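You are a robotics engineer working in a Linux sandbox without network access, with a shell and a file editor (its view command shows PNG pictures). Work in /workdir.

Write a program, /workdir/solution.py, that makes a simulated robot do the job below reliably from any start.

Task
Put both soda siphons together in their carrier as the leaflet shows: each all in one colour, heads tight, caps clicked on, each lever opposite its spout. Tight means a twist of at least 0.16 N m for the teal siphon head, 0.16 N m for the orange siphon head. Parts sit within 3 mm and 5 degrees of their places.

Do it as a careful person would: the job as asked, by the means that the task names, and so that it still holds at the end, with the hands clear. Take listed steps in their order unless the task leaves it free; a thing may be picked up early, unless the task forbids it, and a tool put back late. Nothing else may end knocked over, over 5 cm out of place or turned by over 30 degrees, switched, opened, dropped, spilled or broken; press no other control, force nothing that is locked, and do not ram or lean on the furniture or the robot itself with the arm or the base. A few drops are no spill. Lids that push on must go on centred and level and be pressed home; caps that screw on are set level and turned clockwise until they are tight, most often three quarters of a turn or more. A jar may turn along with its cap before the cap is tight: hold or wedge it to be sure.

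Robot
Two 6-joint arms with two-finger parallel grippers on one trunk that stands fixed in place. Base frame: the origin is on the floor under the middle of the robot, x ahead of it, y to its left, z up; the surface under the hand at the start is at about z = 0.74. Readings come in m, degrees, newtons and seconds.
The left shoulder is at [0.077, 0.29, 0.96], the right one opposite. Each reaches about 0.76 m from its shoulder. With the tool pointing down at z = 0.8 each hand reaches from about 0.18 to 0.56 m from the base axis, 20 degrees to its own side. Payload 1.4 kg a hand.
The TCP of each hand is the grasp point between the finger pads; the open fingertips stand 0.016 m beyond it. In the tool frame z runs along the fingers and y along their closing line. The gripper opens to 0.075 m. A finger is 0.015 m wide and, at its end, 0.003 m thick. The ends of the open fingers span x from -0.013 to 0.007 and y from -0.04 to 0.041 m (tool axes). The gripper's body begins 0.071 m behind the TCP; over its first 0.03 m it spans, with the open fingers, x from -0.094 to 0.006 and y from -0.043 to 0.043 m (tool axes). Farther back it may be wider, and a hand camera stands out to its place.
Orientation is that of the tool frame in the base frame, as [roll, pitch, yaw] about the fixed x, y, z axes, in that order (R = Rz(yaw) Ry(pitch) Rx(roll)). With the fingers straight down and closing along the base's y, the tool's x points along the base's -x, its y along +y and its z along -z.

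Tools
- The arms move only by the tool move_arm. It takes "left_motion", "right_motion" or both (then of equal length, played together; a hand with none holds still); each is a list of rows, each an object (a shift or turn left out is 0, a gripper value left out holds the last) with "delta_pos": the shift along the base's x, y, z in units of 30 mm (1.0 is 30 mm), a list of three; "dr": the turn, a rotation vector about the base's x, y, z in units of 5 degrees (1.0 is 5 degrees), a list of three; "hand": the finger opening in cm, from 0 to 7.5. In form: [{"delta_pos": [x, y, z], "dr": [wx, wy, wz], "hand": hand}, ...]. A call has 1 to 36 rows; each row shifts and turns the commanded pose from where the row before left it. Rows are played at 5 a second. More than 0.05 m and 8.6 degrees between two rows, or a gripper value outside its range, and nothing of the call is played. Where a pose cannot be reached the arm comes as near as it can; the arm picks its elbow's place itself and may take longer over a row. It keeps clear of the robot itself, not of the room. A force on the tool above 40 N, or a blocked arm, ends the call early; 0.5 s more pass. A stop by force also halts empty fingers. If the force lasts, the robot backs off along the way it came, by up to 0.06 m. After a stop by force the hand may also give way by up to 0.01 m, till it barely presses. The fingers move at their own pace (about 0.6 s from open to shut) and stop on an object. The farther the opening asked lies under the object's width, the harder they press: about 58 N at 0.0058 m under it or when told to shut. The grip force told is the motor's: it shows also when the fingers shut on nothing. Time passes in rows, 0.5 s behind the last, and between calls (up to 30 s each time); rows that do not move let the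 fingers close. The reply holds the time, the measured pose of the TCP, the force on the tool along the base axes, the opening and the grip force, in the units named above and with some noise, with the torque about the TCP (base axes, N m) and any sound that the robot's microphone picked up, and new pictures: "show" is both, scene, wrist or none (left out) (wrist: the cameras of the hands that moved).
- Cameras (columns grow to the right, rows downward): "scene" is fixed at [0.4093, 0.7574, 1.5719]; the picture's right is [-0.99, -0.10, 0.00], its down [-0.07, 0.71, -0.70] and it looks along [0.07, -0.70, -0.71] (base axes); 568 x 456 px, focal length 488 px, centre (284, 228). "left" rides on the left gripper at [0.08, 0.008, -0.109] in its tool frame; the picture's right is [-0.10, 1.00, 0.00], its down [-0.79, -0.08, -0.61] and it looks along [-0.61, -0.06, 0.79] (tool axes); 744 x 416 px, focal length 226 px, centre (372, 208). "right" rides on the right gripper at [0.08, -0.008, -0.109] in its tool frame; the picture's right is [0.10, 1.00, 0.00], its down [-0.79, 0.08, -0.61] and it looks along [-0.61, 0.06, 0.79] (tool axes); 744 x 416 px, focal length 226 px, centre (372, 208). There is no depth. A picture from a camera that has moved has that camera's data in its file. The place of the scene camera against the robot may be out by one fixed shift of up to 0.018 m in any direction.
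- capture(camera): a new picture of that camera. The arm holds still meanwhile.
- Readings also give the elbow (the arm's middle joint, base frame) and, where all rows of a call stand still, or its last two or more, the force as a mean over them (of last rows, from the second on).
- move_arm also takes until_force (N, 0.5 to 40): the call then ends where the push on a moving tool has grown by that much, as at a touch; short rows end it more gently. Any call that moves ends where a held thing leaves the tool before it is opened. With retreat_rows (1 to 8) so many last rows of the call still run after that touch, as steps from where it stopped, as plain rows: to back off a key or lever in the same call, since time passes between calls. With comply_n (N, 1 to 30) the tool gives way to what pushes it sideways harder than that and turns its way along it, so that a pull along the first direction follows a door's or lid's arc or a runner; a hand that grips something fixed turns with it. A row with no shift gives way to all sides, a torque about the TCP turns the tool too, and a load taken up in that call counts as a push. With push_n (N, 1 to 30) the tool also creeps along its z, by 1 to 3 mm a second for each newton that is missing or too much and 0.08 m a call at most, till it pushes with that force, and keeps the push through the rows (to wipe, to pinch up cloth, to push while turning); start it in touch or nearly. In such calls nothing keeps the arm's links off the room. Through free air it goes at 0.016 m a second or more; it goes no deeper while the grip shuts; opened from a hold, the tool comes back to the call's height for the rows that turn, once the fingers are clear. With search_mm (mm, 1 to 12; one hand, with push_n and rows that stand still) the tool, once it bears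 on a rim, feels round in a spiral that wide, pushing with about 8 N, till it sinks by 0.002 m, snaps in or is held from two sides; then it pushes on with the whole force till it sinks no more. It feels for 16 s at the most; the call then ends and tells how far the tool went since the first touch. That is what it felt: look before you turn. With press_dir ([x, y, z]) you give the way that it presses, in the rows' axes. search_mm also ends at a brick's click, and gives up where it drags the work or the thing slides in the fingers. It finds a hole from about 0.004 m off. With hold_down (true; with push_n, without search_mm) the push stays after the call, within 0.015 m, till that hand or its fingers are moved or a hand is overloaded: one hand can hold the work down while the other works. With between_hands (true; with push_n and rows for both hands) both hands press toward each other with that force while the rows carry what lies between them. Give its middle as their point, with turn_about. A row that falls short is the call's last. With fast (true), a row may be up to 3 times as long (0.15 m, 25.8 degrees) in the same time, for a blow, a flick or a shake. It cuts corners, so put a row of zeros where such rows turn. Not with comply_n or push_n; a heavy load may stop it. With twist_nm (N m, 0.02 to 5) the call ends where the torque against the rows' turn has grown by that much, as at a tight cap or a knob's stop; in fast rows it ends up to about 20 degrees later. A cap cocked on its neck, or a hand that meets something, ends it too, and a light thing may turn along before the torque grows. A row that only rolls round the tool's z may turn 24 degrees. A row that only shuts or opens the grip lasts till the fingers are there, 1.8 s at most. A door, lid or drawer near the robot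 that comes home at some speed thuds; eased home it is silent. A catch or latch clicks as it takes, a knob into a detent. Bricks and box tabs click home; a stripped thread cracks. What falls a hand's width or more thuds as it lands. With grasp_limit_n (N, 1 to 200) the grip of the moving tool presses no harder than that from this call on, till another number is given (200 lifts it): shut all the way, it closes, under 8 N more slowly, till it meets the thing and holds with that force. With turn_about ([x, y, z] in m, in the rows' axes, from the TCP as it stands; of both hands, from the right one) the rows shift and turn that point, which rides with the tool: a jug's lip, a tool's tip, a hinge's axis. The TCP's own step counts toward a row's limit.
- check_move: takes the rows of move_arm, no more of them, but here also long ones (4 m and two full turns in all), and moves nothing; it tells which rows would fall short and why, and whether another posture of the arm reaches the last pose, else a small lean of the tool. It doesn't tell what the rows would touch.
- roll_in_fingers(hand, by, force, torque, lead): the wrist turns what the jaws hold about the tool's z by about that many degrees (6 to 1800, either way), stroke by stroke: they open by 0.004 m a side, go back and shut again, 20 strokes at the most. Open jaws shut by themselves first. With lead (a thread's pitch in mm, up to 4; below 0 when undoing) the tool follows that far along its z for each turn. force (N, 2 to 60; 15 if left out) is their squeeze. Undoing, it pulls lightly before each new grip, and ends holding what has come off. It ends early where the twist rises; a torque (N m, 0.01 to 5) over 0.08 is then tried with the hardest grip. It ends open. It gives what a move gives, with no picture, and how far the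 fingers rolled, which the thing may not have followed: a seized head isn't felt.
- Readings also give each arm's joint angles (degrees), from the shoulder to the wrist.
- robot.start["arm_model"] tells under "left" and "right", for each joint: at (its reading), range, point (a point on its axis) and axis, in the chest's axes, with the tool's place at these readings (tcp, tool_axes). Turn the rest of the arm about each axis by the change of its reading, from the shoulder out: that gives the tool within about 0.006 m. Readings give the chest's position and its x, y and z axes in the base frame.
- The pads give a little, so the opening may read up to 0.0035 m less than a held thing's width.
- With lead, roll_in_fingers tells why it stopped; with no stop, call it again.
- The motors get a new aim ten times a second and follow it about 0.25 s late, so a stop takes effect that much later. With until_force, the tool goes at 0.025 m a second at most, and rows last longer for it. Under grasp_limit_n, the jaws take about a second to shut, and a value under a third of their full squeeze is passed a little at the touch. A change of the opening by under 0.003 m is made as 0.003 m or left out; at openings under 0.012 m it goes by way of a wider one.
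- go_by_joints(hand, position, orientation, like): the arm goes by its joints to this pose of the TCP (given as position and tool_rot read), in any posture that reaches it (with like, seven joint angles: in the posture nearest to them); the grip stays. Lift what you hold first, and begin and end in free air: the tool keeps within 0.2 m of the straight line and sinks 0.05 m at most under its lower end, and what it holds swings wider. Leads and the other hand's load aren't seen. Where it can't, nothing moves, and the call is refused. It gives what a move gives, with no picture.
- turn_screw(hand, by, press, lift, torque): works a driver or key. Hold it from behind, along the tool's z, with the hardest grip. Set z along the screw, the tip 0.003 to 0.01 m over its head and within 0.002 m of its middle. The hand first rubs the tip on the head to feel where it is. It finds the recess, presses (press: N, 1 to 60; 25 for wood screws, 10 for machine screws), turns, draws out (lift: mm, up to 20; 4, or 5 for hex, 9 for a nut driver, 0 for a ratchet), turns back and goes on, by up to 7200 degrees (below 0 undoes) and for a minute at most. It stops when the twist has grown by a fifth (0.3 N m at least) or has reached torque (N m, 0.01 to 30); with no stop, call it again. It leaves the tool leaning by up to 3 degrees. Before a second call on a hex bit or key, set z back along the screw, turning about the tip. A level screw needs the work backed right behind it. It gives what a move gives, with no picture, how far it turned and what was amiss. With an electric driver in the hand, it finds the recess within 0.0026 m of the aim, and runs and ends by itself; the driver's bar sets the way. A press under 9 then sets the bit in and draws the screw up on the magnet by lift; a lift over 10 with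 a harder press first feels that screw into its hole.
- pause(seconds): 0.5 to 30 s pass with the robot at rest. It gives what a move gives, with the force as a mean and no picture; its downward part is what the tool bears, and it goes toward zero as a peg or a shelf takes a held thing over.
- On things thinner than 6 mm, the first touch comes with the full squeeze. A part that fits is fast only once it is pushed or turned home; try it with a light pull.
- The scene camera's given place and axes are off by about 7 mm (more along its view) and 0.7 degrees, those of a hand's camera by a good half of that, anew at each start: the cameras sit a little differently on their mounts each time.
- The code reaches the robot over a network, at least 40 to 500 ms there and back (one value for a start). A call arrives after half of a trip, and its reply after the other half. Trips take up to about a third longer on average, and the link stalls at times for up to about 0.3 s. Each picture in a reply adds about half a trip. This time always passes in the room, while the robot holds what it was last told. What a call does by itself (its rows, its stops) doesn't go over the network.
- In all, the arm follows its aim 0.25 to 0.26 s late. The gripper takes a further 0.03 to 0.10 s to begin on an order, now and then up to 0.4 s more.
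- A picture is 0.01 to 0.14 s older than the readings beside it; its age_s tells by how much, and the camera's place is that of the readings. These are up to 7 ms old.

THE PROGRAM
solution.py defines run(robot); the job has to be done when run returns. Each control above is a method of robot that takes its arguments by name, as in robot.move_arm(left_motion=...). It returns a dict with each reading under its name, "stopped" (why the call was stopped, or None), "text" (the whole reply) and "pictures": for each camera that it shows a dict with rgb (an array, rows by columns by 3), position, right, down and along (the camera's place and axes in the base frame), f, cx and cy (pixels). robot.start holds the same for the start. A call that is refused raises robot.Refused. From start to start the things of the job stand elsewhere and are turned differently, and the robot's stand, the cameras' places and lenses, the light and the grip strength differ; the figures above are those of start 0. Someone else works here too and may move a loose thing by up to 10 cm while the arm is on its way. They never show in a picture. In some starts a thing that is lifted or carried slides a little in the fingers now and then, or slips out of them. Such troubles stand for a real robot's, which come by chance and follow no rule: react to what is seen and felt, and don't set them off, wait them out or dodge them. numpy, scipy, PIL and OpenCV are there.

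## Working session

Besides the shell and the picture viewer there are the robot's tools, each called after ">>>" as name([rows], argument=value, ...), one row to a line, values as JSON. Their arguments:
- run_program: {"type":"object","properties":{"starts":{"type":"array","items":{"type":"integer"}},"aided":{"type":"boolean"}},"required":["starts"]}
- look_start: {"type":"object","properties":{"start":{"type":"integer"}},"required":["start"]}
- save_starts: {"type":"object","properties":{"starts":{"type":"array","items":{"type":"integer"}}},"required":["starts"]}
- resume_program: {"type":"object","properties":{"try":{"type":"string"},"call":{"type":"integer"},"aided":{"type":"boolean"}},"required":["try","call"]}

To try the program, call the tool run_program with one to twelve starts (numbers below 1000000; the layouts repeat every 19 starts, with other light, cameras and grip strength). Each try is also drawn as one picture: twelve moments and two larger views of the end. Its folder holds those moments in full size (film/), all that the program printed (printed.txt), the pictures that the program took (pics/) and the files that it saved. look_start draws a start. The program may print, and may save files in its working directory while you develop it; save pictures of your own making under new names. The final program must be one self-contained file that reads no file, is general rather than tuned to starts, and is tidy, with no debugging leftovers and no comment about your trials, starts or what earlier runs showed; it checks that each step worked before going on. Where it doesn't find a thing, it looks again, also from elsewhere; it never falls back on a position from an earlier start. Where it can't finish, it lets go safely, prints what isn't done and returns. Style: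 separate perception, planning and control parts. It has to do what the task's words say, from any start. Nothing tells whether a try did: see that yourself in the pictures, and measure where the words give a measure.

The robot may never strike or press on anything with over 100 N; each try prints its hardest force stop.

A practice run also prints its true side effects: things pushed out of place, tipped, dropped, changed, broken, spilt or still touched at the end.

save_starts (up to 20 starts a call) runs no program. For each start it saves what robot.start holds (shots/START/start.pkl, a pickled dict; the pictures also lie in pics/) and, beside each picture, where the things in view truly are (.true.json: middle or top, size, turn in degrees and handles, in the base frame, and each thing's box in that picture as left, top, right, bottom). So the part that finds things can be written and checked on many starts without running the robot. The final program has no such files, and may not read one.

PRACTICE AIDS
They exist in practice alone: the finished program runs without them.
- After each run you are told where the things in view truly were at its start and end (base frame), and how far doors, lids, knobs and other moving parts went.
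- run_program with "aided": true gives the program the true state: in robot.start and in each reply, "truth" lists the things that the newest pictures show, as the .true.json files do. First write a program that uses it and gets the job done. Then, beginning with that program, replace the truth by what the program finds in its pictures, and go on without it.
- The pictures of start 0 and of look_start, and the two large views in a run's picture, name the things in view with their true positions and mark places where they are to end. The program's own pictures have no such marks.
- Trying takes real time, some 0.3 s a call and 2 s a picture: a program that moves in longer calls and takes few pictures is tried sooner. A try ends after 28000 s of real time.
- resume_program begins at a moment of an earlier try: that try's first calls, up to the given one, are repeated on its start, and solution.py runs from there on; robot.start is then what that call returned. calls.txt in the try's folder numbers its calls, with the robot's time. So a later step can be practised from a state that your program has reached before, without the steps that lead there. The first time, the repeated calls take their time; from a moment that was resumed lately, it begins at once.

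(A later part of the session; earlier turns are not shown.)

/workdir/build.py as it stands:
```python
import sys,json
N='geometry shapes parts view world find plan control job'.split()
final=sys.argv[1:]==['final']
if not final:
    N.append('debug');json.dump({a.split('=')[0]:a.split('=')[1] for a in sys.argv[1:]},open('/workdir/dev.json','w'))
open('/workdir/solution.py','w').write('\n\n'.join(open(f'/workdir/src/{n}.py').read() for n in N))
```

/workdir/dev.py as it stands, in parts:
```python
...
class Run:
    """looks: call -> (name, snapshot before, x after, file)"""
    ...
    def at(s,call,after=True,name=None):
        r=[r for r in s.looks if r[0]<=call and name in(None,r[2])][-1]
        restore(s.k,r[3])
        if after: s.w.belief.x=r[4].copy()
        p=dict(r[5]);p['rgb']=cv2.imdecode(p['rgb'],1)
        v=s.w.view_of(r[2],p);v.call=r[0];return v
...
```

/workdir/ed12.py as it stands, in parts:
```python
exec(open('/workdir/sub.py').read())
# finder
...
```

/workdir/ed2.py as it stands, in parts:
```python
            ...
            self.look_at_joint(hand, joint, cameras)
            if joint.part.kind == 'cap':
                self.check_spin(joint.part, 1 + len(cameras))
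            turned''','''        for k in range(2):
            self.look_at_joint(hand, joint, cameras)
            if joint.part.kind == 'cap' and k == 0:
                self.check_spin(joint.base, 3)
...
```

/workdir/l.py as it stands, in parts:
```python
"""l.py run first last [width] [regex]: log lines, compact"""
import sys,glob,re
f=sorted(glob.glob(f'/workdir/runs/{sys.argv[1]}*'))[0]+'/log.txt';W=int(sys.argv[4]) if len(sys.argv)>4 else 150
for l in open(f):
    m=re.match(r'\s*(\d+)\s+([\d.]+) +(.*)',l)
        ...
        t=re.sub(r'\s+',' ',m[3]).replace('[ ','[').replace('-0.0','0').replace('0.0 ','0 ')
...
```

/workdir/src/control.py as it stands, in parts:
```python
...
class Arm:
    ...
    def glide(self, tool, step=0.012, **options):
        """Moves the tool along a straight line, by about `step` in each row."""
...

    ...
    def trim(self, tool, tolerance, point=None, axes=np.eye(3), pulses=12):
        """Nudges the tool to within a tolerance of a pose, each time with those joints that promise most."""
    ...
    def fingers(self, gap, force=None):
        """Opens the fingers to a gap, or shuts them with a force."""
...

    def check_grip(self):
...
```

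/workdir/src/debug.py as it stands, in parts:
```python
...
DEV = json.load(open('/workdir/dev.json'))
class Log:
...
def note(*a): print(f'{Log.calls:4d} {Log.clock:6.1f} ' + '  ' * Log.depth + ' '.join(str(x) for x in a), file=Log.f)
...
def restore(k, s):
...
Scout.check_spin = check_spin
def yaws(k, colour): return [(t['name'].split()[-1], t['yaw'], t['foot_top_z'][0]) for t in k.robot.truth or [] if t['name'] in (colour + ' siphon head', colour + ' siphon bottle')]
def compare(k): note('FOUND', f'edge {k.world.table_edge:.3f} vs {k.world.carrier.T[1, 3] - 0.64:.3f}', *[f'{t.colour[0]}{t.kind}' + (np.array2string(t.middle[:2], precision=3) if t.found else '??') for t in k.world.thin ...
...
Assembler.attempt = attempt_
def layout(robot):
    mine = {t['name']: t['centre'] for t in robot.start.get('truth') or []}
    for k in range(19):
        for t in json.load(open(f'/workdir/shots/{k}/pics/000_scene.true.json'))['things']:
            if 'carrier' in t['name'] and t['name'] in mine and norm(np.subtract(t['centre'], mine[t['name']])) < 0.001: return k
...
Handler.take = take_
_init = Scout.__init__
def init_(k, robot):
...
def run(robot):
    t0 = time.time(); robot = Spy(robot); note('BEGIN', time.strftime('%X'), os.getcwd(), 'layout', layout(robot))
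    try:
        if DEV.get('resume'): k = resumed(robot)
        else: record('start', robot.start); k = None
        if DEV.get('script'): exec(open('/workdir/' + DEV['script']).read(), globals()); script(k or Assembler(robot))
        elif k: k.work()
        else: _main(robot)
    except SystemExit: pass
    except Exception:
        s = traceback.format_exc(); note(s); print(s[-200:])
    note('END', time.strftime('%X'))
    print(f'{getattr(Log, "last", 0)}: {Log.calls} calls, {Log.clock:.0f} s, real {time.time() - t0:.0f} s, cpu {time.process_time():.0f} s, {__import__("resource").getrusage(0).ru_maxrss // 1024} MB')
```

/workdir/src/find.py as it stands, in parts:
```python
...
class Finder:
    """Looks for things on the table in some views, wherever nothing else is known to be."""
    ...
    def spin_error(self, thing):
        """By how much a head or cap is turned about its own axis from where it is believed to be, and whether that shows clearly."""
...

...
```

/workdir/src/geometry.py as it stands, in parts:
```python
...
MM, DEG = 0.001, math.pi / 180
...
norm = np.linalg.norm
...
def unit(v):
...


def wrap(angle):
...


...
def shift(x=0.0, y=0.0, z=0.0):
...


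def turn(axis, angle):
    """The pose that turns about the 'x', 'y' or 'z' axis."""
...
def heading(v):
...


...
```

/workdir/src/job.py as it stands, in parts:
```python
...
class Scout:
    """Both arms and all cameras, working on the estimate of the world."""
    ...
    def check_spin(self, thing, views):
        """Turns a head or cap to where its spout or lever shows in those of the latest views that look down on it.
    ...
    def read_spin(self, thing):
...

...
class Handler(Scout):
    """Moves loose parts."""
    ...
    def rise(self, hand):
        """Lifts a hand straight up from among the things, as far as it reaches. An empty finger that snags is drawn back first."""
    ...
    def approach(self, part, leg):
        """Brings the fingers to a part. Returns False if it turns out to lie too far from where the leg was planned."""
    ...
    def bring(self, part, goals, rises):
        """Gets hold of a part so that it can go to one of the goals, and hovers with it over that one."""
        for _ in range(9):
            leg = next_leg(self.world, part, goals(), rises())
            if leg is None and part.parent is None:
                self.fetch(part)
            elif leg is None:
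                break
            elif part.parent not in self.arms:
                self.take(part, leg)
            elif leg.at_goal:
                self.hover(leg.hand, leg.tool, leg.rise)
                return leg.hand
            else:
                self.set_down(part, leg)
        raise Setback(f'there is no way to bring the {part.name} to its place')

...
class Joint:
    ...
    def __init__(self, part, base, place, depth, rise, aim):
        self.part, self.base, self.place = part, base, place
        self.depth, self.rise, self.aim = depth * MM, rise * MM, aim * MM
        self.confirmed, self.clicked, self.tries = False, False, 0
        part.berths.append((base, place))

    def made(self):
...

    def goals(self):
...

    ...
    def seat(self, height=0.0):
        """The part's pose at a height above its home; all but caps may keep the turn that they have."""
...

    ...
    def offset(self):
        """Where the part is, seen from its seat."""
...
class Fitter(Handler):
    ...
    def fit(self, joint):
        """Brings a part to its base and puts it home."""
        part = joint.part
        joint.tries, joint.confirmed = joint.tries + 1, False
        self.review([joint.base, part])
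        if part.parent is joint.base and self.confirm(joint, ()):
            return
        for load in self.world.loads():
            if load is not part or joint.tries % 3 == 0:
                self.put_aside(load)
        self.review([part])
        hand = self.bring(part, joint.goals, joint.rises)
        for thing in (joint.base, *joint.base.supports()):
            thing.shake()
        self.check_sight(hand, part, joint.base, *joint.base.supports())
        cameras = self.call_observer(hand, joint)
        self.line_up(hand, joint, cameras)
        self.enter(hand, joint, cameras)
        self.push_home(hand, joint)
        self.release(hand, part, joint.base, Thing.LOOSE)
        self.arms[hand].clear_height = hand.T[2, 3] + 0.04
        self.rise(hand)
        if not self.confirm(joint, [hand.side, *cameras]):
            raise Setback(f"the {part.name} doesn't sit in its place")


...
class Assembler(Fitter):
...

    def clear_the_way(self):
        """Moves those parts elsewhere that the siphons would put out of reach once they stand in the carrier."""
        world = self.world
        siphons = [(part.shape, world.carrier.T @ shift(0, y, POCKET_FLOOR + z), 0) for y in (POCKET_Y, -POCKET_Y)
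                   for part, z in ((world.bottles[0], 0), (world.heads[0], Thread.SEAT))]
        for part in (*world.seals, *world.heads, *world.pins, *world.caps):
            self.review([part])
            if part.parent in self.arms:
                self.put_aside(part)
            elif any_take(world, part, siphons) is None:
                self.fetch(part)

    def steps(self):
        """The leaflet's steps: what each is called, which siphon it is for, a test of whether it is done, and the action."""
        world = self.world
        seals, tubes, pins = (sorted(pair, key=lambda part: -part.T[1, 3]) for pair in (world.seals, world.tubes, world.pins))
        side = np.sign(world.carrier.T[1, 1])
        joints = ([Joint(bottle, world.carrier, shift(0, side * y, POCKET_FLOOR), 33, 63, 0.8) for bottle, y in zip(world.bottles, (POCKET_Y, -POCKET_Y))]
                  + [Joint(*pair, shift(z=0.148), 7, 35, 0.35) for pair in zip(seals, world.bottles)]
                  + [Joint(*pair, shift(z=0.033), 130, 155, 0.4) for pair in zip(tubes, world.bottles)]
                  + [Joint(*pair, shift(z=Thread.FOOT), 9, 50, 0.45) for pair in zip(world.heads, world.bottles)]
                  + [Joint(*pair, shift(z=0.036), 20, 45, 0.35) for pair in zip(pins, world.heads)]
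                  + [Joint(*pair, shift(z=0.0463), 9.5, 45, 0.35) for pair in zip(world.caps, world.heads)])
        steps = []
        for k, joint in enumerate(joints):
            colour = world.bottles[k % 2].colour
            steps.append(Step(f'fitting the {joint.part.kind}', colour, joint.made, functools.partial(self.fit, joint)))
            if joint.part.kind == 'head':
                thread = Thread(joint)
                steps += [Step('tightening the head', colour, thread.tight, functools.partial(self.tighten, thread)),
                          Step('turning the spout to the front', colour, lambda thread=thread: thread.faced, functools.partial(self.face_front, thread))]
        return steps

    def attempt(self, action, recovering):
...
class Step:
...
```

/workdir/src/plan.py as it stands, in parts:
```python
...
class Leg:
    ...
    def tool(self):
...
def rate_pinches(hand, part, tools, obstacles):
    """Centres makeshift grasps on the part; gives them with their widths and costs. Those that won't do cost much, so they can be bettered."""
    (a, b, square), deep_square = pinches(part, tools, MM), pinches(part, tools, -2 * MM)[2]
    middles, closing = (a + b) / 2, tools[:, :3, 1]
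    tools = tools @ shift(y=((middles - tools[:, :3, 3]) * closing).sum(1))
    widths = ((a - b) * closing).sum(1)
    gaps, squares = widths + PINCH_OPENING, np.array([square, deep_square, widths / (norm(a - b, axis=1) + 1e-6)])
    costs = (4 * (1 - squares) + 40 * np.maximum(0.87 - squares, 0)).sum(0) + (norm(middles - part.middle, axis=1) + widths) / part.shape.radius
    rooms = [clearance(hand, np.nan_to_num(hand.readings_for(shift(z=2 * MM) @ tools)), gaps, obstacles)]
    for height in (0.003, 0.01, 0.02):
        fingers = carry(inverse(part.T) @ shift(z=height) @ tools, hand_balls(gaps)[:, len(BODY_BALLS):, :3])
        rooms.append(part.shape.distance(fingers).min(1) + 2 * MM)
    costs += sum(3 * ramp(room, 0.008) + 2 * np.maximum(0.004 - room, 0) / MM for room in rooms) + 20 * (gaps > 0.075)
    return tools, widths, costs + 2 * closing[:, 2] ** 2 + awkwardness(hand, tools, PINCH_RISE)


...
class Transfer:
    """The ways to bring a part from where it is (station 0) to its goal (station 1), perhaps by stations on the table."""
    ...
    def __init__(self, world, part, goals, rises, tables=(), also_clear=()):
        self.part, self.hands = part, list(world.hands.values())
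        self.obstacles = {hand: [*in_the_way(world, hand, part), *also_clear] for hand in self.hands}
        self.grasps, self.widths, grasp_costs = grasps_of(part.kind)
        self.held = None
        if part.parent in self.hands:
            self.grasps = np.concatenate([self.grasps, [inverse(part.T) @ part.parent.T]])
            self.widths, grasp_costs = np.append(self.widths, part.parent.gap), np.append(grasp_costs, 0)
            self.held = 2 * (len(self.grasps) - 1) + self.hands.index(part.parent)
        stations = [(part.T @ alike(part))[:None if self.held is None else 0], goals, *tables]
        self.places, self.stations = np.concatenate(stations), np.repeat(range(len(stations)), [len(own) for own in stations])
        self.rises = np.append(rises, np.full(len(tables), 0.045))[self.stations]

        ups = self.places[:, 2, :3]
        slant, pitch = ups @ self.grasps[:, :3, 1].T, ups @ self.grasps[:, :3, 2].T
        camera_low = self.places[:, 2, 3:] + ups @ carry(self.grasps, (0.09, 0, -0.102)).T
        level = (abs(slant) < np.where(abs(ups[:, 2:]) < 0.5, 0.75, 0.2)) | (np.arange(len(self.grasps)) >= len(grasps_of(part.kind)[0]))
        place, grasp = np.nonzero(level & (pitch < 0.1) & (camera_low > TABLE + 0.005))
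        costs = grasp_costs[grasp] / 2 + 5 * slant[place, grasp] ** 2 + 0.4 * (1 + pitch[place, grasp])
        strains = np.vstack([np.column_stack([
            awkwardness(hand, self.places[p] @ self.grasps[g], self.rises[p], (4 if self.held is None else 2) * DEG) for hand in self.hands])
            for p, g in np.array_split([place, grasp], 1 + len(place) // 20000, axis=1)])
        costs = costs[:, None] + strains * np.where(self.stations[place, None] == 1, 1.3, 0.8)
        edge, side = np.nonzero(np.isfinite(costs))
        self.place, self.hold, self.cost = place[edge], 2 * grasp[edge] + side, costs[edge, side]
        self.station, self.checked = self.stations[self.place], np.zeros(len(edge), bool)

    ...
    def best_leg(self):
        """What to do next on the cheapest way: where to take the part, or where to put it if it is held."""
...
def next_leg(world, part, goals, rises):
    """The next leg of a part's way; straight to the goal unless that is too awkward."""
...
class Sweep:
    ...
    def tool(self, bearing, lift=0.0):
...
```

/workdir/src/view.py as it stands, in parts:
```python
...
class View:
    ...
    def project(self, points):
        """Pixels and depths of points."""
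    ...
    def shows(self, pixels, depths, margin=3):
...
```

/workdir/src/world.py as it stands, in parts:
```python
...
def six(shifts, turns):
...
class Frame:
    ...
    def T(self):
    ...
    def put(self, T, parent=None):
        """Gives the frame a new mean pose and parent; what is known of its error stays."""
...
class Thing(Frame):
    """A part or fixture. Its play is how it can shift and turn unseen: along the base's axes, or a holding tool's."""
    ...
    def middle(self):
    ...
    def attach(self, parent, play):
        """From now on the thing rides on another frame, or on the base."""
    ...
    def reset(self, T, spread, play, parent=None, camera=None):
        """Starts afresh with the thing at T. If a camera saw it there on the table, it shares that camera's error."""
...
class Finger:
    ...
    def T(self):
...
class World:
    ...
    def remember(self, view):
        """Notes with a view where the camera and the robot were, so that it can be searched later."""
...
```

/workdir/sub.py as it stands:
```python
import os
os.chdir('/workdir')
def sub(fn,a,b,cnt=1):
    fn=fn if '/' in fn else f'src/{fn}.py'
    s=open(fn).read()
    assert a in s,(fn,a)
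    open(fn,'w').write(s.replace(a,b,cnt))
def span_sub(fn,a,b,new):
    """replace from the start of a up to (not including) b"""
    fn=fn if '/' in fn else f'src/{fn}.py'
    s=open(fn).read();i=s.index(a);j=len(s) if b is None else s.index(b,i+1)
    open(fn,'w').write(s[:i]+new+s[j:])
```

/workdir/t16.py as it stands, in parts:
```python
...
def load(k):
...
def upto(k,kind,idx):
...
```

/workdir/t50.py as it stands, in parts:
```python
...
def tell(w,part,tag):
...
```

```bash
cd /workdir && python3 l.py 027_start42 639 675 200 | head -70; cat dev.py; cat v.py; cat t36.py
```

```text
639 look l 0.2mm 0.03deg bstand:57/99 ohead:181/98 ocap:82/99 bpin:82/97
639 shows True
639 confirmed True [0.2 0.1 -0.3 0.3 0 0] [([0.549, 091, 0.949], 0, -169.0, 0.933)]
639 STEP fit teal cap
639 take teal cap left lean 38 at [0.41 03 0.74] q [-53. 56. 73. 46. 37. 84.]
641 run l 43 [-0.9 -0.2 0.8 -0.2 -0.1 0.1]
642 look l 2.1mm 0.09deg wcarrier:513/99^2.1 tbottle:56/99^2.2 obottle:135/99^2.1 bstand:356/99^1.8 tcap:186/98^1.8
643 trim 1 calls [0.8 4.3 -1.0 0.6 -0.3 -3.6] -> [-0.4 1.0 -0.8 -0.8 -0.5 -2.1] True
644 run l 5 [0 0.1 -1.6 0.2 -0.2 0.0]
645 look l 0.6mm 0.10deg wcarrier:221/99 obottle:92/99 bstand:247/99 tcap:199/98
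648 trim 3 calls [-0.4 -1.2 -1.9 -0.2 0.2 -0.2] -> [0 0 0.4 0.4 0 -0.1] True
649 fingers (0, 25) 33.0
650 run l 5 [-1.0 0.2 -3.0 0.2 0.1 -0.1]
651 look l 1.0mm 0.14deg wcarrier:444/99 obottle:89/99 bstand:348/99^1.0 tcap:137/99
651 park right
652 run r 20 [-2.5 0.3 -0.4 -0.1 0 0]
653 run l 27 [3.2 -2.3 1.2 -0.5 -0.6 -0.1]
654 look l 0.8mm 0.05deg wcarrier:139/99^1.1 tbottle:71/99^1.2 obottle:119/99^1.0 bstand:253/99^1.1 thead:254/97 ohead:174/99 tcap:139/99 ocap:64/99^1.2 bpin:62/99^1.1 bpin:88/99
654 watch right
654 watching False from [-335.58 -385.09 148.28]
654 line_up left q [-29. 43. 45. 53. -1. -3.]
655 run l 4 [-0.3 -0.2 -4.4 0.3 0.5 -0.3]
656 look l 0.5mm 0.09deg wcarrier:221/98 tbottle:161/99 obottle:122/99 bstand:344/99 thead:230/97 ohead:187/99 tcap:137/99 ocap:78/99 bpin:66/97
657 look s 0.2mm 0.01deg wcarrier:255/96 obottle:40/99 bstand:211/98 ohead:103/96 ocap:40/97 bpin:28/98
657 OFFSET [0.5 -0.4 16.5 -0.2 -0.2 -0.1] +- [0.5 0.3 0.3 0.3 0.4 0.1]
657 RESPUN teal head 0.2 now -90.1 True [('bottle', -107.0, 0.752), ('head', -90.0, 0.897)]
658 trim 1 calls [0.4 -0.4 5.0 -0.2 -0.2 0.3] -> [0.7 -0.2 -0.5 0.1 0.3 0.3] True
659 run l 3 [-0.2 0.6 -3.0 0.2 0.3 -0.2]
659 enter 
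660 trim 1 calls [-0.4 -0.7 -0.4 0.2 -0.3 -0.2] -> [-0.2 0 -0.5 -0.1 -0.3 0.1] True
661 look l 0.5mm 0.03deg wcarrier:234/98 tbottle:174/99 obottle:144/99 bstand:343/99 thead:219/98 ohead:177/98 tcap:137/99 ocap:78/99 bpin:64/97
662 look s 0.1mm 0.00deg wcarrier:255/97 obottle:40/98 bstand:211/98 ohead:105/95 ocap:40/97 bpin:28/98
662 OFFSET [0.2 0.1 13.0 -0.1 -0.6 0.2] +- [0.5 0.3 0.3 0.3 0.4 0.1]
665 entered [0.4 0.1 4.7 -0.5 -1.3 0.1]
665 push_home 
666 fingers (0, 50) 32.8
667 TEXT ['heard: snap']
669 look l 0.2mm 0.05deg wcarrier:256/98 tbottle:177/99 obottle:127/99 bstand:378/99 thead:195/98 ohead:187/99 tcap:139/96 ocap:76/99 bpin:68/96
669 home [-0.7 0.2 0 -0.5 -1.3 0.2]
670 fingers (0.0488,) 48.7
671 run l 5 [-1.3 -0.3 1.1 -0.1 0 -0.1]
671 confirm 
671 shows_in teal cap in teal head
672 look l 0.9mm 0.06deg wcarrier:187/99 tbottle:105/99 obottle:117/99 bstand:292/99 thead:165/95 ohead:175/99 tcap:187/97 ocap:60/99 bpin:60/99
673 look s 0.1mm 0.00deg wcarrier:258/96 obottle:40/97 bstand:211/98 ohead:105/95 ocap:40/97 bpin:28/98
673 shows True
673 confirmed True [0 0.1 0 0 0 0.2] [([0.564, 0.038, 0.957], 0, -71.0, 0.943)]
673 STEP fit orange cap
673 take orange cap right lean 38 at [0.56 -0.33 0.74] q [0. 46. 100. -2. -10. -10.]
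674 run r 19 [-1.0 0.4 -0.7 0 -0.1 0.2]
675 look r 0.9mm 0.15deg wcarrier:196/98 bstand:337/99 ocap:196/99
675 trim 0 calls [1.7 -1.0 2.6 -0.1 0 -0.4] -> [1.7 -1.0 2.6 -0.1 0 -0.4] True
import pickle,sys,json,os,time,glob
for _n in 'geometry shapes parts view world find plan control job'.split():
    exec(compile(open(f'/workdir/src/{_n}.py').read(),f'/workdir/src/{_n}.py','exec'))
_s=open('/workdir/src/debug.py').read()
exec(_s[_s.index('def mmdeg'):_s.index('class Spy')])
from PIL import Image,ImageDraw
np.set_printoptions(precision=2,suppress=True,linewidth=170)
def draw(view,items,sc=2,crop=None,rot=True,block=(),label=None,count=400):
    im=Image.fromarray(np.clip(view.rgb,0,255).astype(np.uint8))
    l,t,r,b=[int(v) for v in (crop if crop is not None else (0,0,*view.size))]
    im=im.crop((l,t,r,b)).resize((int((r-l)*sc),int((b-t)*sc)),Image.BICUBIC);d=ImageDraw.Draw(im)
    os_=[Outline(view,s,T,count=count) for s,T in items]
    if os_: drop_hidden(view,os_,[(s,T,0) for s,T in list(items)+list(block)])
    for o in os_:
        for u,rim in zip(o.pixels,o.rim):
            x,y=(u+0.5-[l,t])*sc
            d.rectangle((x-.5,y-.5,x+.5,y+.5),fill=(0,255,0) if rim else (0,120,255))
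    im=im.rotate(180) if rot else im
    if label is not None: ImageDraw.Draw(im).text((3,3),str(label),fill=(255,255,0))
    return im
def grid(ims,cols,fn='/workdir/v/a.png'):
    w=max(i.width for i in ims);h=max(i.height for i in ims)
    M=Image.new('RGB',(w*cols,h*((len(ims)+cols-1)//cols)))
    for k,i in enumerate(ims): M.paste(i,(k%cols*w,k//cols*h))
    M.save(fn)
def around(view,X,r):
    u,z=view.project(np.array(X));k=r*view.f/z
    return (u[0]-k,u[1]-k,u[0]+k,u[1]+k),k
def loadpic(png):
    j=json.load(open(png[:-4]+'.json'));j['rgb']=np.array(Image.open(png).convert('RGB'));return j
def truth_poses(tr):
    out=[]
    for t in tr:
        n=t['name'].split();kind=n[-1];col=n[0] if n[0] in('teal','orange') else None
        c=np.array(t['centre']);yaw=t['yaw']*DEG
        if kind=='leaflet': T=pose([c[0],c[1],TABLE])@turn('z',yaw+math.pi/2)@shift(x=-0.0965)
        elif kind=='carrier': T=pose([c[0],c[1],TABLE])@turn('z',yaw+math.pi/2)
        elif kind=='cap': T=pose([c[0],c[1],TABLE])@turn('z',yaw-math.pi/2)@shift(x=0.015)
        elif kind=='head': T=pose(c)@turn('z',yaw-math.pi/2)@turn('y',math.pi/2)@turn('z',70*DEG)@shift(-0.0155,0,-0.028)
        else: T=pose([c[0],c[1],t['foot_top_z'][0]])@turn('z',yaw)
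        out.append((kind,col,T))
    return out
def seed(w,tr,sig=1.0):
    for kind,col,T in truth_poses(tr):
        t=next(t for t in w.things if t.kind==kind and not t.found and col in(None,t.colour))
        if kind=='carrier': w.table_edge=T[1,3]-0.64
        t.reset(T,Thing.SLIDES*sig*(6 if kind in('head','cap') else 1),Thing.SLIDES)
def show(w,v,sc=1,crop=None,label=None,marks=True):
    v.T=v.camera.T
    return draw(v,[(t.shape,t.T) for t in w.known()] if marks else [],sc,crop,v.name!='scene',[(s,T) for s,T,m in w.robot_bodies(v)],label)
def zoom(w,v,X,r,size=400,label=None,marks=True):
    v.T=v.camera.T;c,k=around(v,X,r);c=[int(x) for x in c];c[2]=c[0]+int(2*k);c[3]=c[1]+int(2*k)
    return show(w,v,size/int(2*k),c,label,marks)
class Stub:
    Refused=ValueError
    def __init__(s,start): s.start=start
class Run:
    """looks: call -> (name, snapshot before, x after, file)"""
    def __init__(s,run):
        run=sorted(glob.glob(f'/workdir/runs/{run}*'))[0].split('/')[-1]
        s.name=run;s.R=list(records(run));s.k=Assembler(Stub(s.R[0][2]));s.w=s.k.world
        s.looks=[r for r in s.R if r[1]=='look']
        s.calls={r[0]:r for r in s.R if r[1]=='call'}
    def at(s,call,after=True,name=None):
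        r=[r for r in s.looks if r[0]<=call and name in(None,r[2])][-1]
        restore(s.k,r[3])
        if after: s.w.belief.x=r[4].copy()
        p=dict(r[5]);p['rgb']=cv2.imdecode(p['rgb'],1)
        v=s.w.view_of(r[2],p);v.call=r[0];return v
    def thing(s,name,i=0): return [t for t in s.w.things if name in t.name][i]
"""v.py run scale cols call[b] ...   whole pictures;  v.py run z:thing[:i]:radius_mm[:dz] cols call..  zoom"""
exec(open('/workdir/dev.py').read())
r=Run(sys.argv[1]);ims=[]
for c in sys.argv[4:]:
    v=r.at(int(c.rstrip('bn')),'b' not in c);m='n' not in c
    if sys.argv[2][0]=='z':
        _,name,i,rad,dz,size=(sys.argv[2].split(':')+['0','400'][len(sys.argv[2].split(':'))-4:])
        t=r.thing(name.replace('_',' '),int(i));ims.append(zoom(r.w,v,carry(t.T,t.shape.middle*[0,0,1]+[0,0,float(dz)*MM]),float(rad)*MM,int(size),f'{v.call} {v.name}',m))
    else: ims.append(show(r.w,v,float(sys.argv[2]),None,f'{v.call} {v.name}',m))
grid(ims,int(sys.argv[3]))
exec(open('/workdir/dev.py').read())
r=Run(sys.argv[1]);a,b=int(sys.argv[2]),int(sys.argv[3])
for lk in r.looks:
    if a<=lk[0]<=b:
        v=r.at(lk[0]);tr=r.calls[lk[0]][4].get('truth') or [];r.w.remember(v)
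        s=''
        for t in r.w.heads:
            y=[x['yaw'] for x in tr if x['name'].startswith(t.colour) and x['name'].endswith(t.kind)]
            el=math.degrees(math.asin(unit(v.T[:3,3]-t.middle)[2]))
            if not y or not t.supports() or el<20: continue
            T=t.T;true=T@turn('z',wrap((y[0]-90)*DEG-heading(T[:2,0])));sp=np.arange(-180,180,6)
            sc=Finder(r.w,[v]).spin_scores(t,true,sp*DEG);far=abs(sp)>15
            s+=f' | {t.colour[0]} d{norm(v.T[:3,3]-t.middle)/MM:.0f} el{el:.0f} true {sc[~far].max():.0f} false {sc[far].max():.0f} med {np.median(sc):.0f}'
        if s: print(f'{lk[0]} {v.name:5s}'+s)
```

```bash
cd /workdir && python3 v.py 027_start42 z:teal_cap:0:65:0:380 4 642 645 651 656 661 669 672 673
```

```text
(no output)
```

View /workdir/v/a.png

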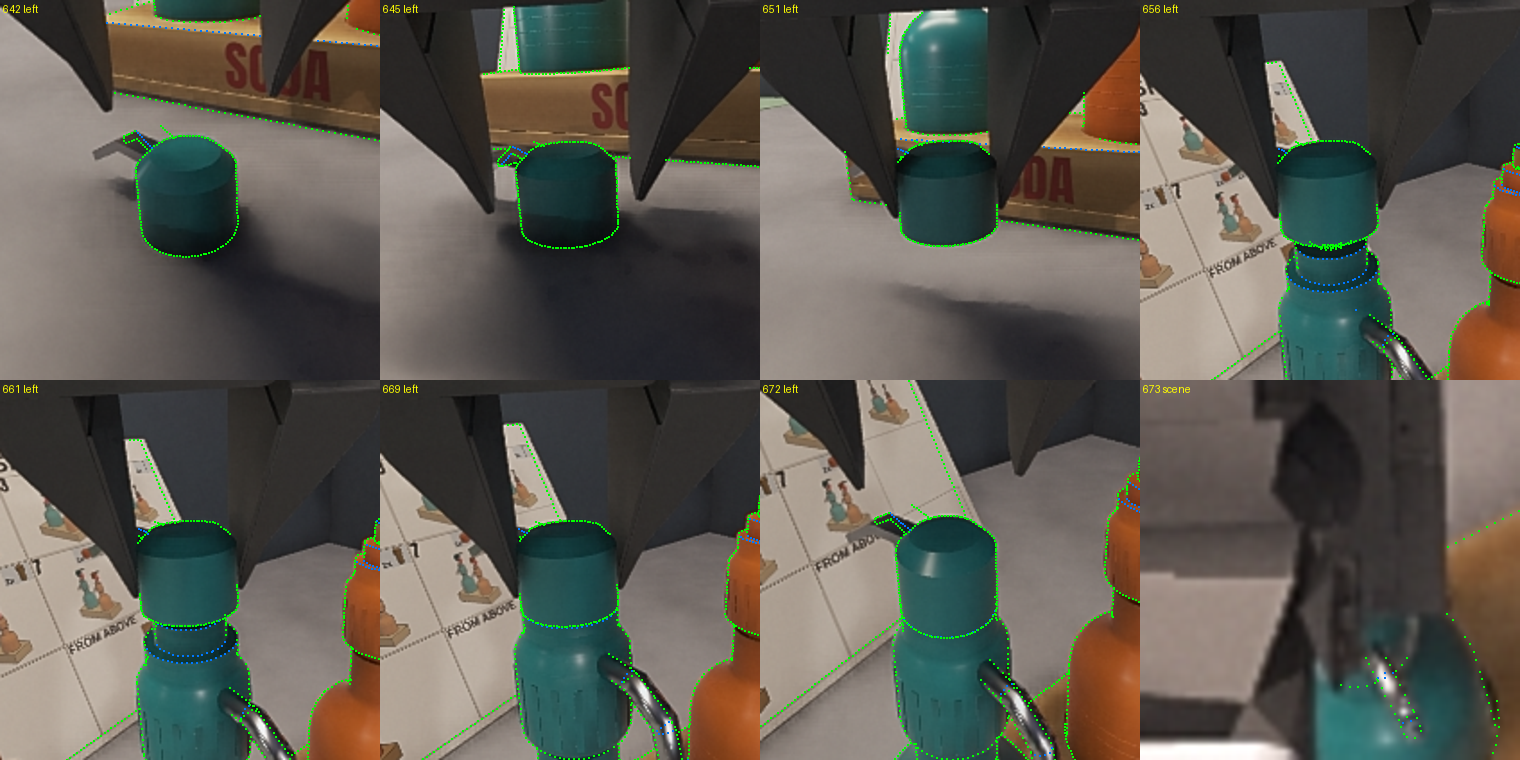

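```bash
cd /workdir && cat > t52.py <<'EOF'
exec(open('/workdir/dev.py').read())
for run in sys.argv[1:]:
  r=Run('027_start'+run);TR={}
  for c in sorted(r.calls):
    if c>40: break
    for x in r.calls[c][4].get('truth') or []: TR.setdefault(x['name'],x)
  out=[]
  for lk in r.looks:
    if 28<lk[0]<900 or lk[0]<=28 and lk[0]>6:
        restore(r.k,lk[3])
        cam=r.w.cameras[lk[2]].T[:3,3]
        caps=[t for t in r.w.caps if t.found and t.parent is None and not t.upset and norm(cam-t.middle)<0.3 and unit(cam-t.middle)[2]>0.68]
        if not caps and lk[0]>28: continue
        v=r.at(lk[0],name=lk[2]);r.w.remember(v)
        for t in r.w.caps:
            y=[x['yaw'] for n,x in TR.items() if n.startswith(t.colour) and n.endswith('cap')]
            if not y or t not in caps or not v.shows(*v.project(t.middle[None]))[0]: continue
            e,clear=Finder(r.w,[v]).spin_error(t);was=wrap(heading(t.T[:2,0])-(y[0]-90)*DEG)
            out.append(f'{lk[0]}{t.colour[0]}:el{math.degrees(math.asin(unit(cam-t.middle)[2])):.0f} {was/DEG:.0f}>{(was+e)/DEG:.1f}{"" if clear else "?"}')
  print(run,' | '.join(out[:14]),flush=True)
EOF
timeout 570 python3 t52.py 32 42 48 22 35 40 36
```

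```text
32 300o:el47 17>0.6 | 307o:el47 17>0.4 | 847o:el43 15>14.3?
42 
48 274t:el51 -0>-0.2? | 291t:el50 -0>-0.2? | 295t:el50 -0>-0.4? | 297t:el49 -0>1.2? | 738t:el48 -0>-0.4 | 746t:el48 -0>1.4 | 767t:el44 -0>-1.0 | 776t:el44 -0>0.7
22 288o:el48 0>1.1 | 294o:el49 0>1.3 | 296o:el47 0>1.5 | 305o:el47 0>1.5 | 354t:el49 -1>0.1 | 361t:el49 -0>0.4
35 251t:el53 15>14.8? | 254t:el46 15>14.8? | 259t:el53 15>14.8? | 546t:el46 15>-29.8? | 713t:el66 14>-0.4 | 716t:el60 14>-0.2
40 277o:el63 1>1.5? | 279o:el57 1>1.2? | 284o:el63 1>1.2? | 673t:el44 1>-0.6 | 680t:el45 1>-0.2
36 
```

```bash
cd /workdir && cat > ed13.py <<'EOF'
exec(open('/workdir/sub.py').read())
sub('job', """        for _ in range(9):
            leg = next_leg(""", """        for _ in range(9):
            if part.kind == 'cap' and part.parent not in self.arms and abs(part.T[2, 2]) > 0.5:
                self.read_spin(part)
            leg = next_leg(""")
sub('job', "        self.confirmed, self.clicked, self.tries = False, False, 0\n", "        self.confirmed, self.clicked, self.aligned, self.tries = False, False, False, 0\n")
sub('job', "    def clear_the_way(self):", '''    def align_lever(self, joint):
        """Looks whether a cap's lever is opposite the spout, and turns the cap if it isn't."""
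        cap, head = joint.part, joint.base
        self.read_spin(cap)
        self.check_spin(head, 4)
        joint.aligned = abs(joint.offset()[5]) < 3.5 * DEG
        leg = None if joint.aligned else Transfer(self.world, cap, joint.goals(), (0.035, 0.035)).best_leg()
        if leg is not None and self.approach(cap, leg):
            hand, arm = leg.hand, self.arms[leg.hand]
            arm.fingers(0, 25)
            cap.attach(hand, Thing.IN_GRIP)
            try:
                arm.trim(joint.tool(0), six(2 * MM, (2.5 * DEG, 2.5 * DEG, DEG)), pulses=6)
            finally:
                cap.reset(joint.seat() @ turn('z', joint.offset()[5]), Thing.SNUG, Thing.SNUG, head)
            arm.fingers(leg.gap)
            self.rise(hand)

    def clear_the_way(self):''')
sub('job', "        return steps\n", """            if joint.part.kind == 'cap':
                steps.append(Step('turning the lever opposite the spout', colour, lambda joint=joint: joint.made() and joint.aligned,
                                  functools.partial(self.align_lever, joint)))
        return steps
""")
sub('job', "        joint.tries, joint.confirmed = joint.tries + 1, False\n", "        joint.tries, joint.confirmed, joint.aligned = joint.tries + 1, False, False\n")
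span_sub('debug', "def layout(robot):", "_init = Scout.__init__", '''START = os.getcwd().split('start')[-1]
def wanted(option, kind): return f'{START}:{kind}' in DEV.get(option, '').split(',')
_take = Handler.take
def take_(k, part, leg):
    _take(k, part, leg)
    if part.parent not in k.arms: return
    if wanted('spin', part.kind) and not hasattr(Log, 'spun'):
        Log.spun = True; note('SPINNING'); part.put(part.T @ turn('z', 14 * DEG), part.parent)
    if wanted('drop', part.kind) and not hasattr(Log, 'dropped' + part.kind):
        setattr(Log, 'dropped' + part.kind, 1); arm, hand = k.arms[leg.hand], leg.hand; gap = arm.grip_gap; note('DROPPING', part.name)
        if part.kind == 'tube': arm.glide(shift(-0.02, 0.09 * np.sign(hand.T[1, 3] - k.world.carrier.T[1, 3])) @ hand.T)
        else: arm.glide(shift(z=0.03) @ hand.T)
        arm.fingers(hand.gap + 0.01); arm.fingers(0, 20); arm.grip_gap = gap; arm.check_grip()
Handler.take = take_
''')
sub('debug', "'layout', layout(robot))", "'layout', int(START) % 19 if START.isdigit() else START)")
sub('debug', "if t['name'] in (colour + ' siphon head', colour + ' siphon bottle')]", "if t['name'].startswith(colour)]")
EOF
python3 ed13.py && timeout 570 python3 t7.py 0 1 2 3 4 5 6 7 8 9 > /tmp/a.txt & cd /workdir; sleep 2; timeout 570 python3 t7.py 10 11 12 13 14 15 16 17 18 > /tmp/b.txt; wait; cat /tmp/a.txt /tmp/b.txt
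```

```text
Traceback (most recent call last):
  File "/workdir/t7.py", line 29, in <module>
    T=Transfer(w,part,goals,rises)
  File "/workdir/src/plan.py", line 331, in __init__
    costs = costs[:, None] + strains * np.where(self.stations[place, None] == 1, 1.3, 0.8)
                             ~~~~~~~~^~~~~~~~~~~~~~~~~~~~~~~~~~~~~~~~~~~~~~~~~~~~~~~~~~~~~
ValueError: operands could not be broadcast together with shapes (2,2) (528,1) 
Traceback (most recent call last):
  File "/workdir/t7.py", line 29, in <module>
    T=Transfer(w,part,goals,rises)
  File "/workdir/src/plan.py", line 331, in __init__
    costs = costs[:, None] + strains * np.where(self.stations[place, None] == 1, 1.3, 0.8)
                             ~~~~~~~~^~~~~~~~~~~~~~~~~~~~~~~~~~~~~~~~~~~~~~~~~~~~~~~~~~~~~
ValueError: operands could not be broadcast together with shapes (2,2) (528,1) 
```

```bash
cd /workdir && sed -i 's/np.array_split(\[place, grasp\], /np.array_split(np.array([place, grasp]), /' src/plan.py && (timeout 570 python3 t7.py 0 1 2 3 4 5 6 7 8 9 > /tmp/a.txt 2>&1 & timeout 570 python3 t7.py 10 11 12 13 14 15 16 17 18 > /tmp/b.txt 2>&1; wait; cat /tmp/a.txt /tmp/b.txt)
```

```text
0 17s 291MB bottle:L52(0.5) bottle:L52(0.5) seal:L30(0.7) seal:R45(0.7) tube:L52(0.8) tube:R52(0.8) head:R113L52(2.9,7s) [l20,-70] head:R135L52(3.8,6s) [r75,-20] pin:L38(0.6) pin:R45(0.7) cap:R52L38(1.4) cap:R0L52(0.7)
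1 3s 315MB bottle:L52(0.5) bottle:L52(0.6) seal:L45(0.7) seal:L45(0.7) tube:L60(0.9) tube:L68(0.9) head:L83(2.1) [l40,-55] head:R75(1.9) [r75,0] pin:L38(0.6) pin:L45(0.7) cap:L38(0.4) cap:L45(0.7)
2 7s 315MB bottle:R52(0.5) bottle:L60(0.6) seal:R45(0.7) seal:R30(0.7) tube:R52(0.7) tube:R45(0.7) head:R60(1.4) [l15,-80] head:R90R52(3.2,5s) [r65,-30] pin:R45(0.8) pin:R38(0.6) cap:R52(4.0) cap:R30(0.5)
3 16s 317MB bottle:L52(0.5) bottle:L52(0.5) seal:L45(0.7) seal:R52(0.8) tube:L52(0.7) tube:L60(0.9) head:R105L52(2.8,14s) [l30,-65] head:NOTAKE!! [r80,-20] pin:L45(0.7) pin:L52(0.7) cap:L45(0.5) cap:R0L52(0.7)
4 3s 322MB bottle:L52(0.5) bottle:L52(0.5) seal:L45(0.7) seal:R30(0.7) tube:L52(0.8) tube:R45(0.7) head:R75(1.9) [l20,-75] head:R60(2.2) [r70,-25] pin:L45(0.7) pin:R38(0.8) cap:R52(1.0) cap:R45(0.5)
5 3s 322MB bottle:R68(0.7) bottle:L52(0.5) seal:L45(0.7) seal:L45(0.7) tube:L52(0.7) tube:L60(0.9) head:R90(2.9) [l30,-65] head:R90(2.9) [r80,-20] pin:L45(0.7) pin:R52(0.7) cap:R30L45(0.9) cap:L30R52(1.0)
6 3s 324MB bottle:R52(0.5) bottle:R52(0.5) seal:R23(0.6) seal:R30(0.7) tube:R45(0.7) tube:R38(0.6) head:R52(1.0) [l5,-85] head:R83(2.0) [r55,-30] pin:R30(0.6) pin:R30(0.6) cap:R30(0.3) cap:R38(2.0)
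7 3s 324MB bottle:L52(0.5) bottle:R52(0.5) seal:R45(0.7) seal:R30(0.7) tube:R52(0.8) tube:R45(0.7) head:R83(2.1) [l15,-80] head:R60(1.5) [r65,-30] pin:L45(0.7) pin:R38(0.6) cap:R52(2.9) cap:R38R38(1.2)
8 3s 327MB bottle:L52(0.6) bottle:L52(0.5) seal:L45(0.7) seal:L38(0.7) tube:L52(0.8) tube:L52(0.8) head:R90(3.0) [l40,-55] head:NOTAKE!! [r75,0] pin:L38(0.6) pin:L45(0.7) cap:R15L38(0.6) cap:R38L45(1.8)
9 4s 327MB bottle:L52(0.6) bottle:L52(0.5) seal:L45(0.7) seal:L45(0.7) tube:L52(0.7) tube:L60(0.9) head:R75(4.4) [l30,-65] head:R45L52(2.0) [r80,-20] pin:L45(0.7) pin:R52(1.2) cap:L45(0.6) cap:R0L52(0.7)
10 5s 290MB bottle:L52(0.5) bottle:R60(0.6) seal:L52(0.7) seal:R45(0.7) tube:R60(0.9) tube:R52(0.8) head:R38R52(2.8) [l20,-80] head:R60(1.4) [r65,-30] pin:R52(0.7) pin:R45(0.7) cap:R52(0.5) cap:R52(3.6)
11 3s 290MB bottle:R52(0.5) bottle:L52(0.5) seal:R30(0.7) seal:R23(0.6) tube:R45(0.7) tube:R38(0.6) head:R45(2.2) [l10,-80] head:R60(2.2) [r65,-25] pin:R38(0.6) pin:R30(0.7) cap:R0R38(0.6) cap:R8R30(0.6)
12 7s 317MB bottle:L52(0.5) bottle:R52(0.5) seal:L45(0.7) seal:L45(0.7) tube:L52(0.8) tube:L60(0.9) head:R75(2.0) [l30,-65] head:R135L52(3.3,5s) [r80,-20] pin:L45(0.7) pin:L52(0.7) cap:R0L45(0.6) cap:L15R52(0.9)
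13 2s 318MB bottle:L52(0.5) bottle:L60(0.6) seal:L45(0.7) seal:R38(1.0) tube:L60(0.9) tube:R52(0.9) head:R52(1.3) [l20,-75] head:NOTAKE!! [r70,-25] pin:L52(0.7) pin:R45(0.9) cap:R52(1.1) cap:R30R45(1.1)
14 3s 319MB bottle:R52(0.6) bottle:L75(0.9) seal:R45(0.7) seal:R45(0.7) tube:R60(0.9) tube:R52(0.8) head:R45R45(2.0) [r70,-25] head:R52(1.1) [r60,-35] pin:R52(0.7) pin:R45(0.7) cap:R45(0.8) cap:NOTAKE!!
15 4s 323MB bottle:NONE!! bottle:NONE!! seal:NONE!! seal:NONE!! tube:NONE!! tube:NONE!! head:NONE!! NOSWEEP!! head:NONE!! NOSWEEP!! pin:NONE!! pin:NONE!! cap:NOTAKE!! cap:NOTAKE!!
16 7s 323MB bottle:L52(0.5) bottle:L52(0.5) seal:L45(0.7) seal:R45(0.7) tube:L68(0.9) tube:R60(0.9) head:R75L52(2.3,3s) [l25,-70] head:R75(1.9) [r70,-20] pin:L45(0.7) pin:R52(1.1) cap:R0L45(0.6) cap:R52R52(4.0)
17 3s 334MB bottle:L52(0.5) bottle:L52(0.5) seal:R30(0.7) seal:R23(0.6) tube:R45(0.7) tube:R38(0.6) head:R90(4.3) [l10,-80] head:R60(2.2) [r65,-25] pin:R38(0.6) pin:R30(0.7) cap:R38(0.5) cap:R30(0.3)
18 3s 334MB bottle:R52(0.5) bottle:R60(0.8) seal:R45(0.7) seal:R38(0.8) tube:R60(0.9) tube:R52(0.8) head:R75(4.6) [r70,-25] head:R52(1.1) [r60,-35] pin:NOTAKE!! pin:R45(0.7) cap:R0R52(0.7) cap:R38(0.5)
```

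```bash
cd /workdir && cat > /tmp/t.py <<'EOF'
exec(open('/workdir/t16.py').read().split('if __na'+'me__')[0])
w=load(15);print([(t.name,t.found,np.round(t.middle[:2],2)) for t in w.things],w.table_edge)
EOF
python3 /tmp/t.py; grep -c . runs/*start34/log.txt; grep FOUND runs/*start34/log.txt | cut -c1-400; cat t37.py
```

```text
[('paper leaflet', True, array([ 0.86, -0.12])), ('wood carrier', False, array([0., 0.])), ('teal bottle', True, array([0.63, 0.3 ])), ('orange bottle', True, array([0.37, 0.18])), ('brown stand', True, array([ 0.46, -0.32])), ('white tube', True, array([ 0.46, -0.29])), ('white tube', True, array([ 0.45, -0.35])), ('teal head', True, array([ 0.41, -0.2 ])), ('orange head', True, array([ 0.58, -0.34])), ('teal cap', True, array([ 0.5 , -0.51])), ('orange cap', True, array([ 0.7 , -0.45])), ('red seal', True, array([ 0.33, -0.1 ])), ('red seal', True, array([0.62, 0.11])), ('brass pin', True, array([0.45, 0.02])), ('brass pin', True, array([ 0.5 , -0.04]))] -0.47
374
  26   52.5   FOUND edge -0.766 vs -0.773 pleaflet[ 0.85  -0.117] wcarrier[ 0.596 -0.133] tbottle[0.625 0.297] obottle[0.37 0.18] bstand[ 0.453 -0.321] wtube[ 0.456 -0.289] wtube[ 0.45  -0.353] thead[ 0.409 -0.206] ohead[ 0.579 -0.347] tcap[ 0.497 -0.513] ocap[ 0.7   -0.453] rseal[ 0.329 -0.102] rseal[0.612 0.109] bpin[ 0.501 -0.047] bpin[0.449 0.019]
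exec(open('/workdir/t16.py').read().split('if __na'+'me__')[0])
for k in range(19):
    w=load(k);t0=time.time()
    siphons = [(part.shape, w.carrier.T @ shift(0, y, POCKET_FLOOR + z), 0) for y in (POCKET_Y, -POCKET_Y) for part, z in ((w.bottles[0], 0), (w.heads[0], Thread.SEAT))]
    out=[]
    for part in (*w.seals,*w.heads,*w.pins,*w.caps):
        if not part.found: continue
        leg=any_take(w,part,siphons)
        if leg is None:
            leg=any_take(w,part);out.append(part.name+':BLOCKED->'+('drag' if leg is None else 'makeshift' if leg.makeshift else 'proper'))
        elif leg.makeshift: out.append(part.name+':makeshift')
    print(k,f'{time.time()-t0:.1f}s',out,flush=True)
```

```bash
cd /workdir && sed -i "s/'drag'/'NONE'/" t37.py && (timeout 570 python3 t37.py > /tmp/a.txt 2>&1 & (timeout 570 python3 t50.py; timeout 200 python3 t34.py) > /tmp/b.txt 2>&1; wait; cat /tmp/a.txt /tmp/b.txt | cut -c1-220)
```

```text
0 2.7s []
1 0.7s []
2 0.3s []
3 10.3s ['orange head:makeshift']
4 0.4s []
5 0.5s []
6 0.6s []
7 0.2s []
8 25.5s ['orange head:makeshift']
9 0.7s []
10 0.3s []
11 0.3s []
12 0.1s []
13 11.9s ['orange head:makeshift']
14 8.4s ['orange cap:makeshift']
15 32.1s ['teal cap:BLOCKED->NONE', 'orange cap:makeshift']
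16 10.6s ['orange cap:makeshift']
17 0.4s []
18 9.9s ['brass pin:BLOCKED->makeshift']
18 brass pin [ 0.71 -0.13] 1138 6.6s 307MB right cost 3.1 tilt 45 slant 24 width 17.9 sq 1.00 at [ 0.  7. 31.] [-1. -8. 22.] pads [ 4. 14.] [ 5. 15.] q [ 13.  75.  41.  19.  -2. -37.]
37 brass pin [ 0.72 -0.12] 1138 12.6s 511MB right cost 4.3 tilt 47 slant 29 width 17.9 sq 0.99 at [ 3.  7. 32.] [-3. -7. 22.] pads [ 3. 13.] [ 4. 15.] q [ 13.  78.  38.  19.  -3. -44.]
33 orange cap [ 0.75 -0.51] 1335 7.1s 511MB right cost 4.1 tilt 58 slant -23 width 35.2 sq 0.88 at [ -8. -15.  10.] [14.  7. 23.] pads [ 4. 15.] [ 4. 14.] q [-19.  83.  36.   2.  11.  30.]
14 orange cap [ 0.76 -0.51] 1335 7.4s 511MB right cost 4.1 tilt 59 slant -26 width 35.7 sq 0.88 at [ -9. -14.   9.] [12.  8. 25.] pads [ 4. 15.] [ 4. 15.] q [-17.  82.  37.   2.   7.  35.]
3 orange head [ 0.78 -0.18] 2219 8.0s 511MB right cost 2.9 tilt 62 slant -25 width 39.7 sq 0.87 at [19.  7.  7.] [-19.   9.   2.] pads [ 4. 14.] [ 6. 16.] q [ 5. 78. 44. -3. 20. 40.]
8 orange head [ 0.64 -0.01] 2219 21.1s 511MB right cost 2.2 tilt 49 slant 10 width 60.4 sq 0.94 at [-3. 12. 56.] [19.  7. -0.] pads [ 1. 15.] [ 5. 12.] q [ 32.  69.  53.  15. -26. -40.]
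13 orange head [ 0.73 -0.19] 2219 11.2s 511MB right cost 1.5 tilt 57 slant 1 width 41.4 sq 0.96 at [-20.  -4.  31.] [18. 10. 24.] pads [ 3. 15.] [ 2. 14.] q [ 12.  72.  55.  -4. -11.  -8.]
16 orange cap [ 0.64 -0.17] 1335 14.1s 511MB right cost 1.9 tilt 34 slant 9 width 34.3 sq 0.97 at [-10.  13.  21.] [ 11. -13.  13.] pads [ 3. 10.] [ 4. 14.] q [ 14.  65.  54.  30. -18. -46.]
16 teal cap [ 0.39 -0.03] 1335 22.0s 511MB right cost 1.4 tilt 5 slant -0 width 33.4 sq 1.00 at [ 4. 16. 16.] [ -5. -16.  16.] pads [-7.  7.] [-6.  7.] q [ 37.  51.  80.  45.  -3. -37.]
Traceback (most recent call last):
  File "/workdir/t34.py", line 9, in <module>
    w,part,goals,rise=upto(k,kind,i);tell(w,part,k)
                                     ~~~~^^^^^^^^^^
  File "/workdir/t34.py", line 3, in tell
    t0=time.time();r=find_drag(w,part);s=f'{tag} {part.name} {np.round(part.middle[:2],3)} {time.time()-t0:.1f}s '
                     ^^^^^^^^^
NameError: name 'find_drag' is not defined
```

```bash
cd /workdir && python3 - <<'EOF'
exec(open('/workdir/sub.py').read())
sub('plan', "+ 20 * (gaps > 0.075)", "+ 4 * (gaps / 0.07) ** 6")
EOF
python3 - <<'EOF'
exec(open('/workdir/t50.py').read().split('if __name__==')[0])
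w,part,goals,rise=upto(8,'head',1);tell(w,part,8)
EOF
python3 build.py setbacks=10 drop=38:seal,39:cap,44:pin,45:head,47:tube spin=39:cap,49:cap
```

```text
8 orange head [ 0.64 -0.01] 2219 12.4s 317MB right cost 3.0 tilt 45 slant -22 width 40.5 sq 0.89 at [19.  7.  9.] [-19.   7.   5.] pads [ 3. 14.] [ 5. 15.] q [21. 68. 51. 22. 27. 62.]
```

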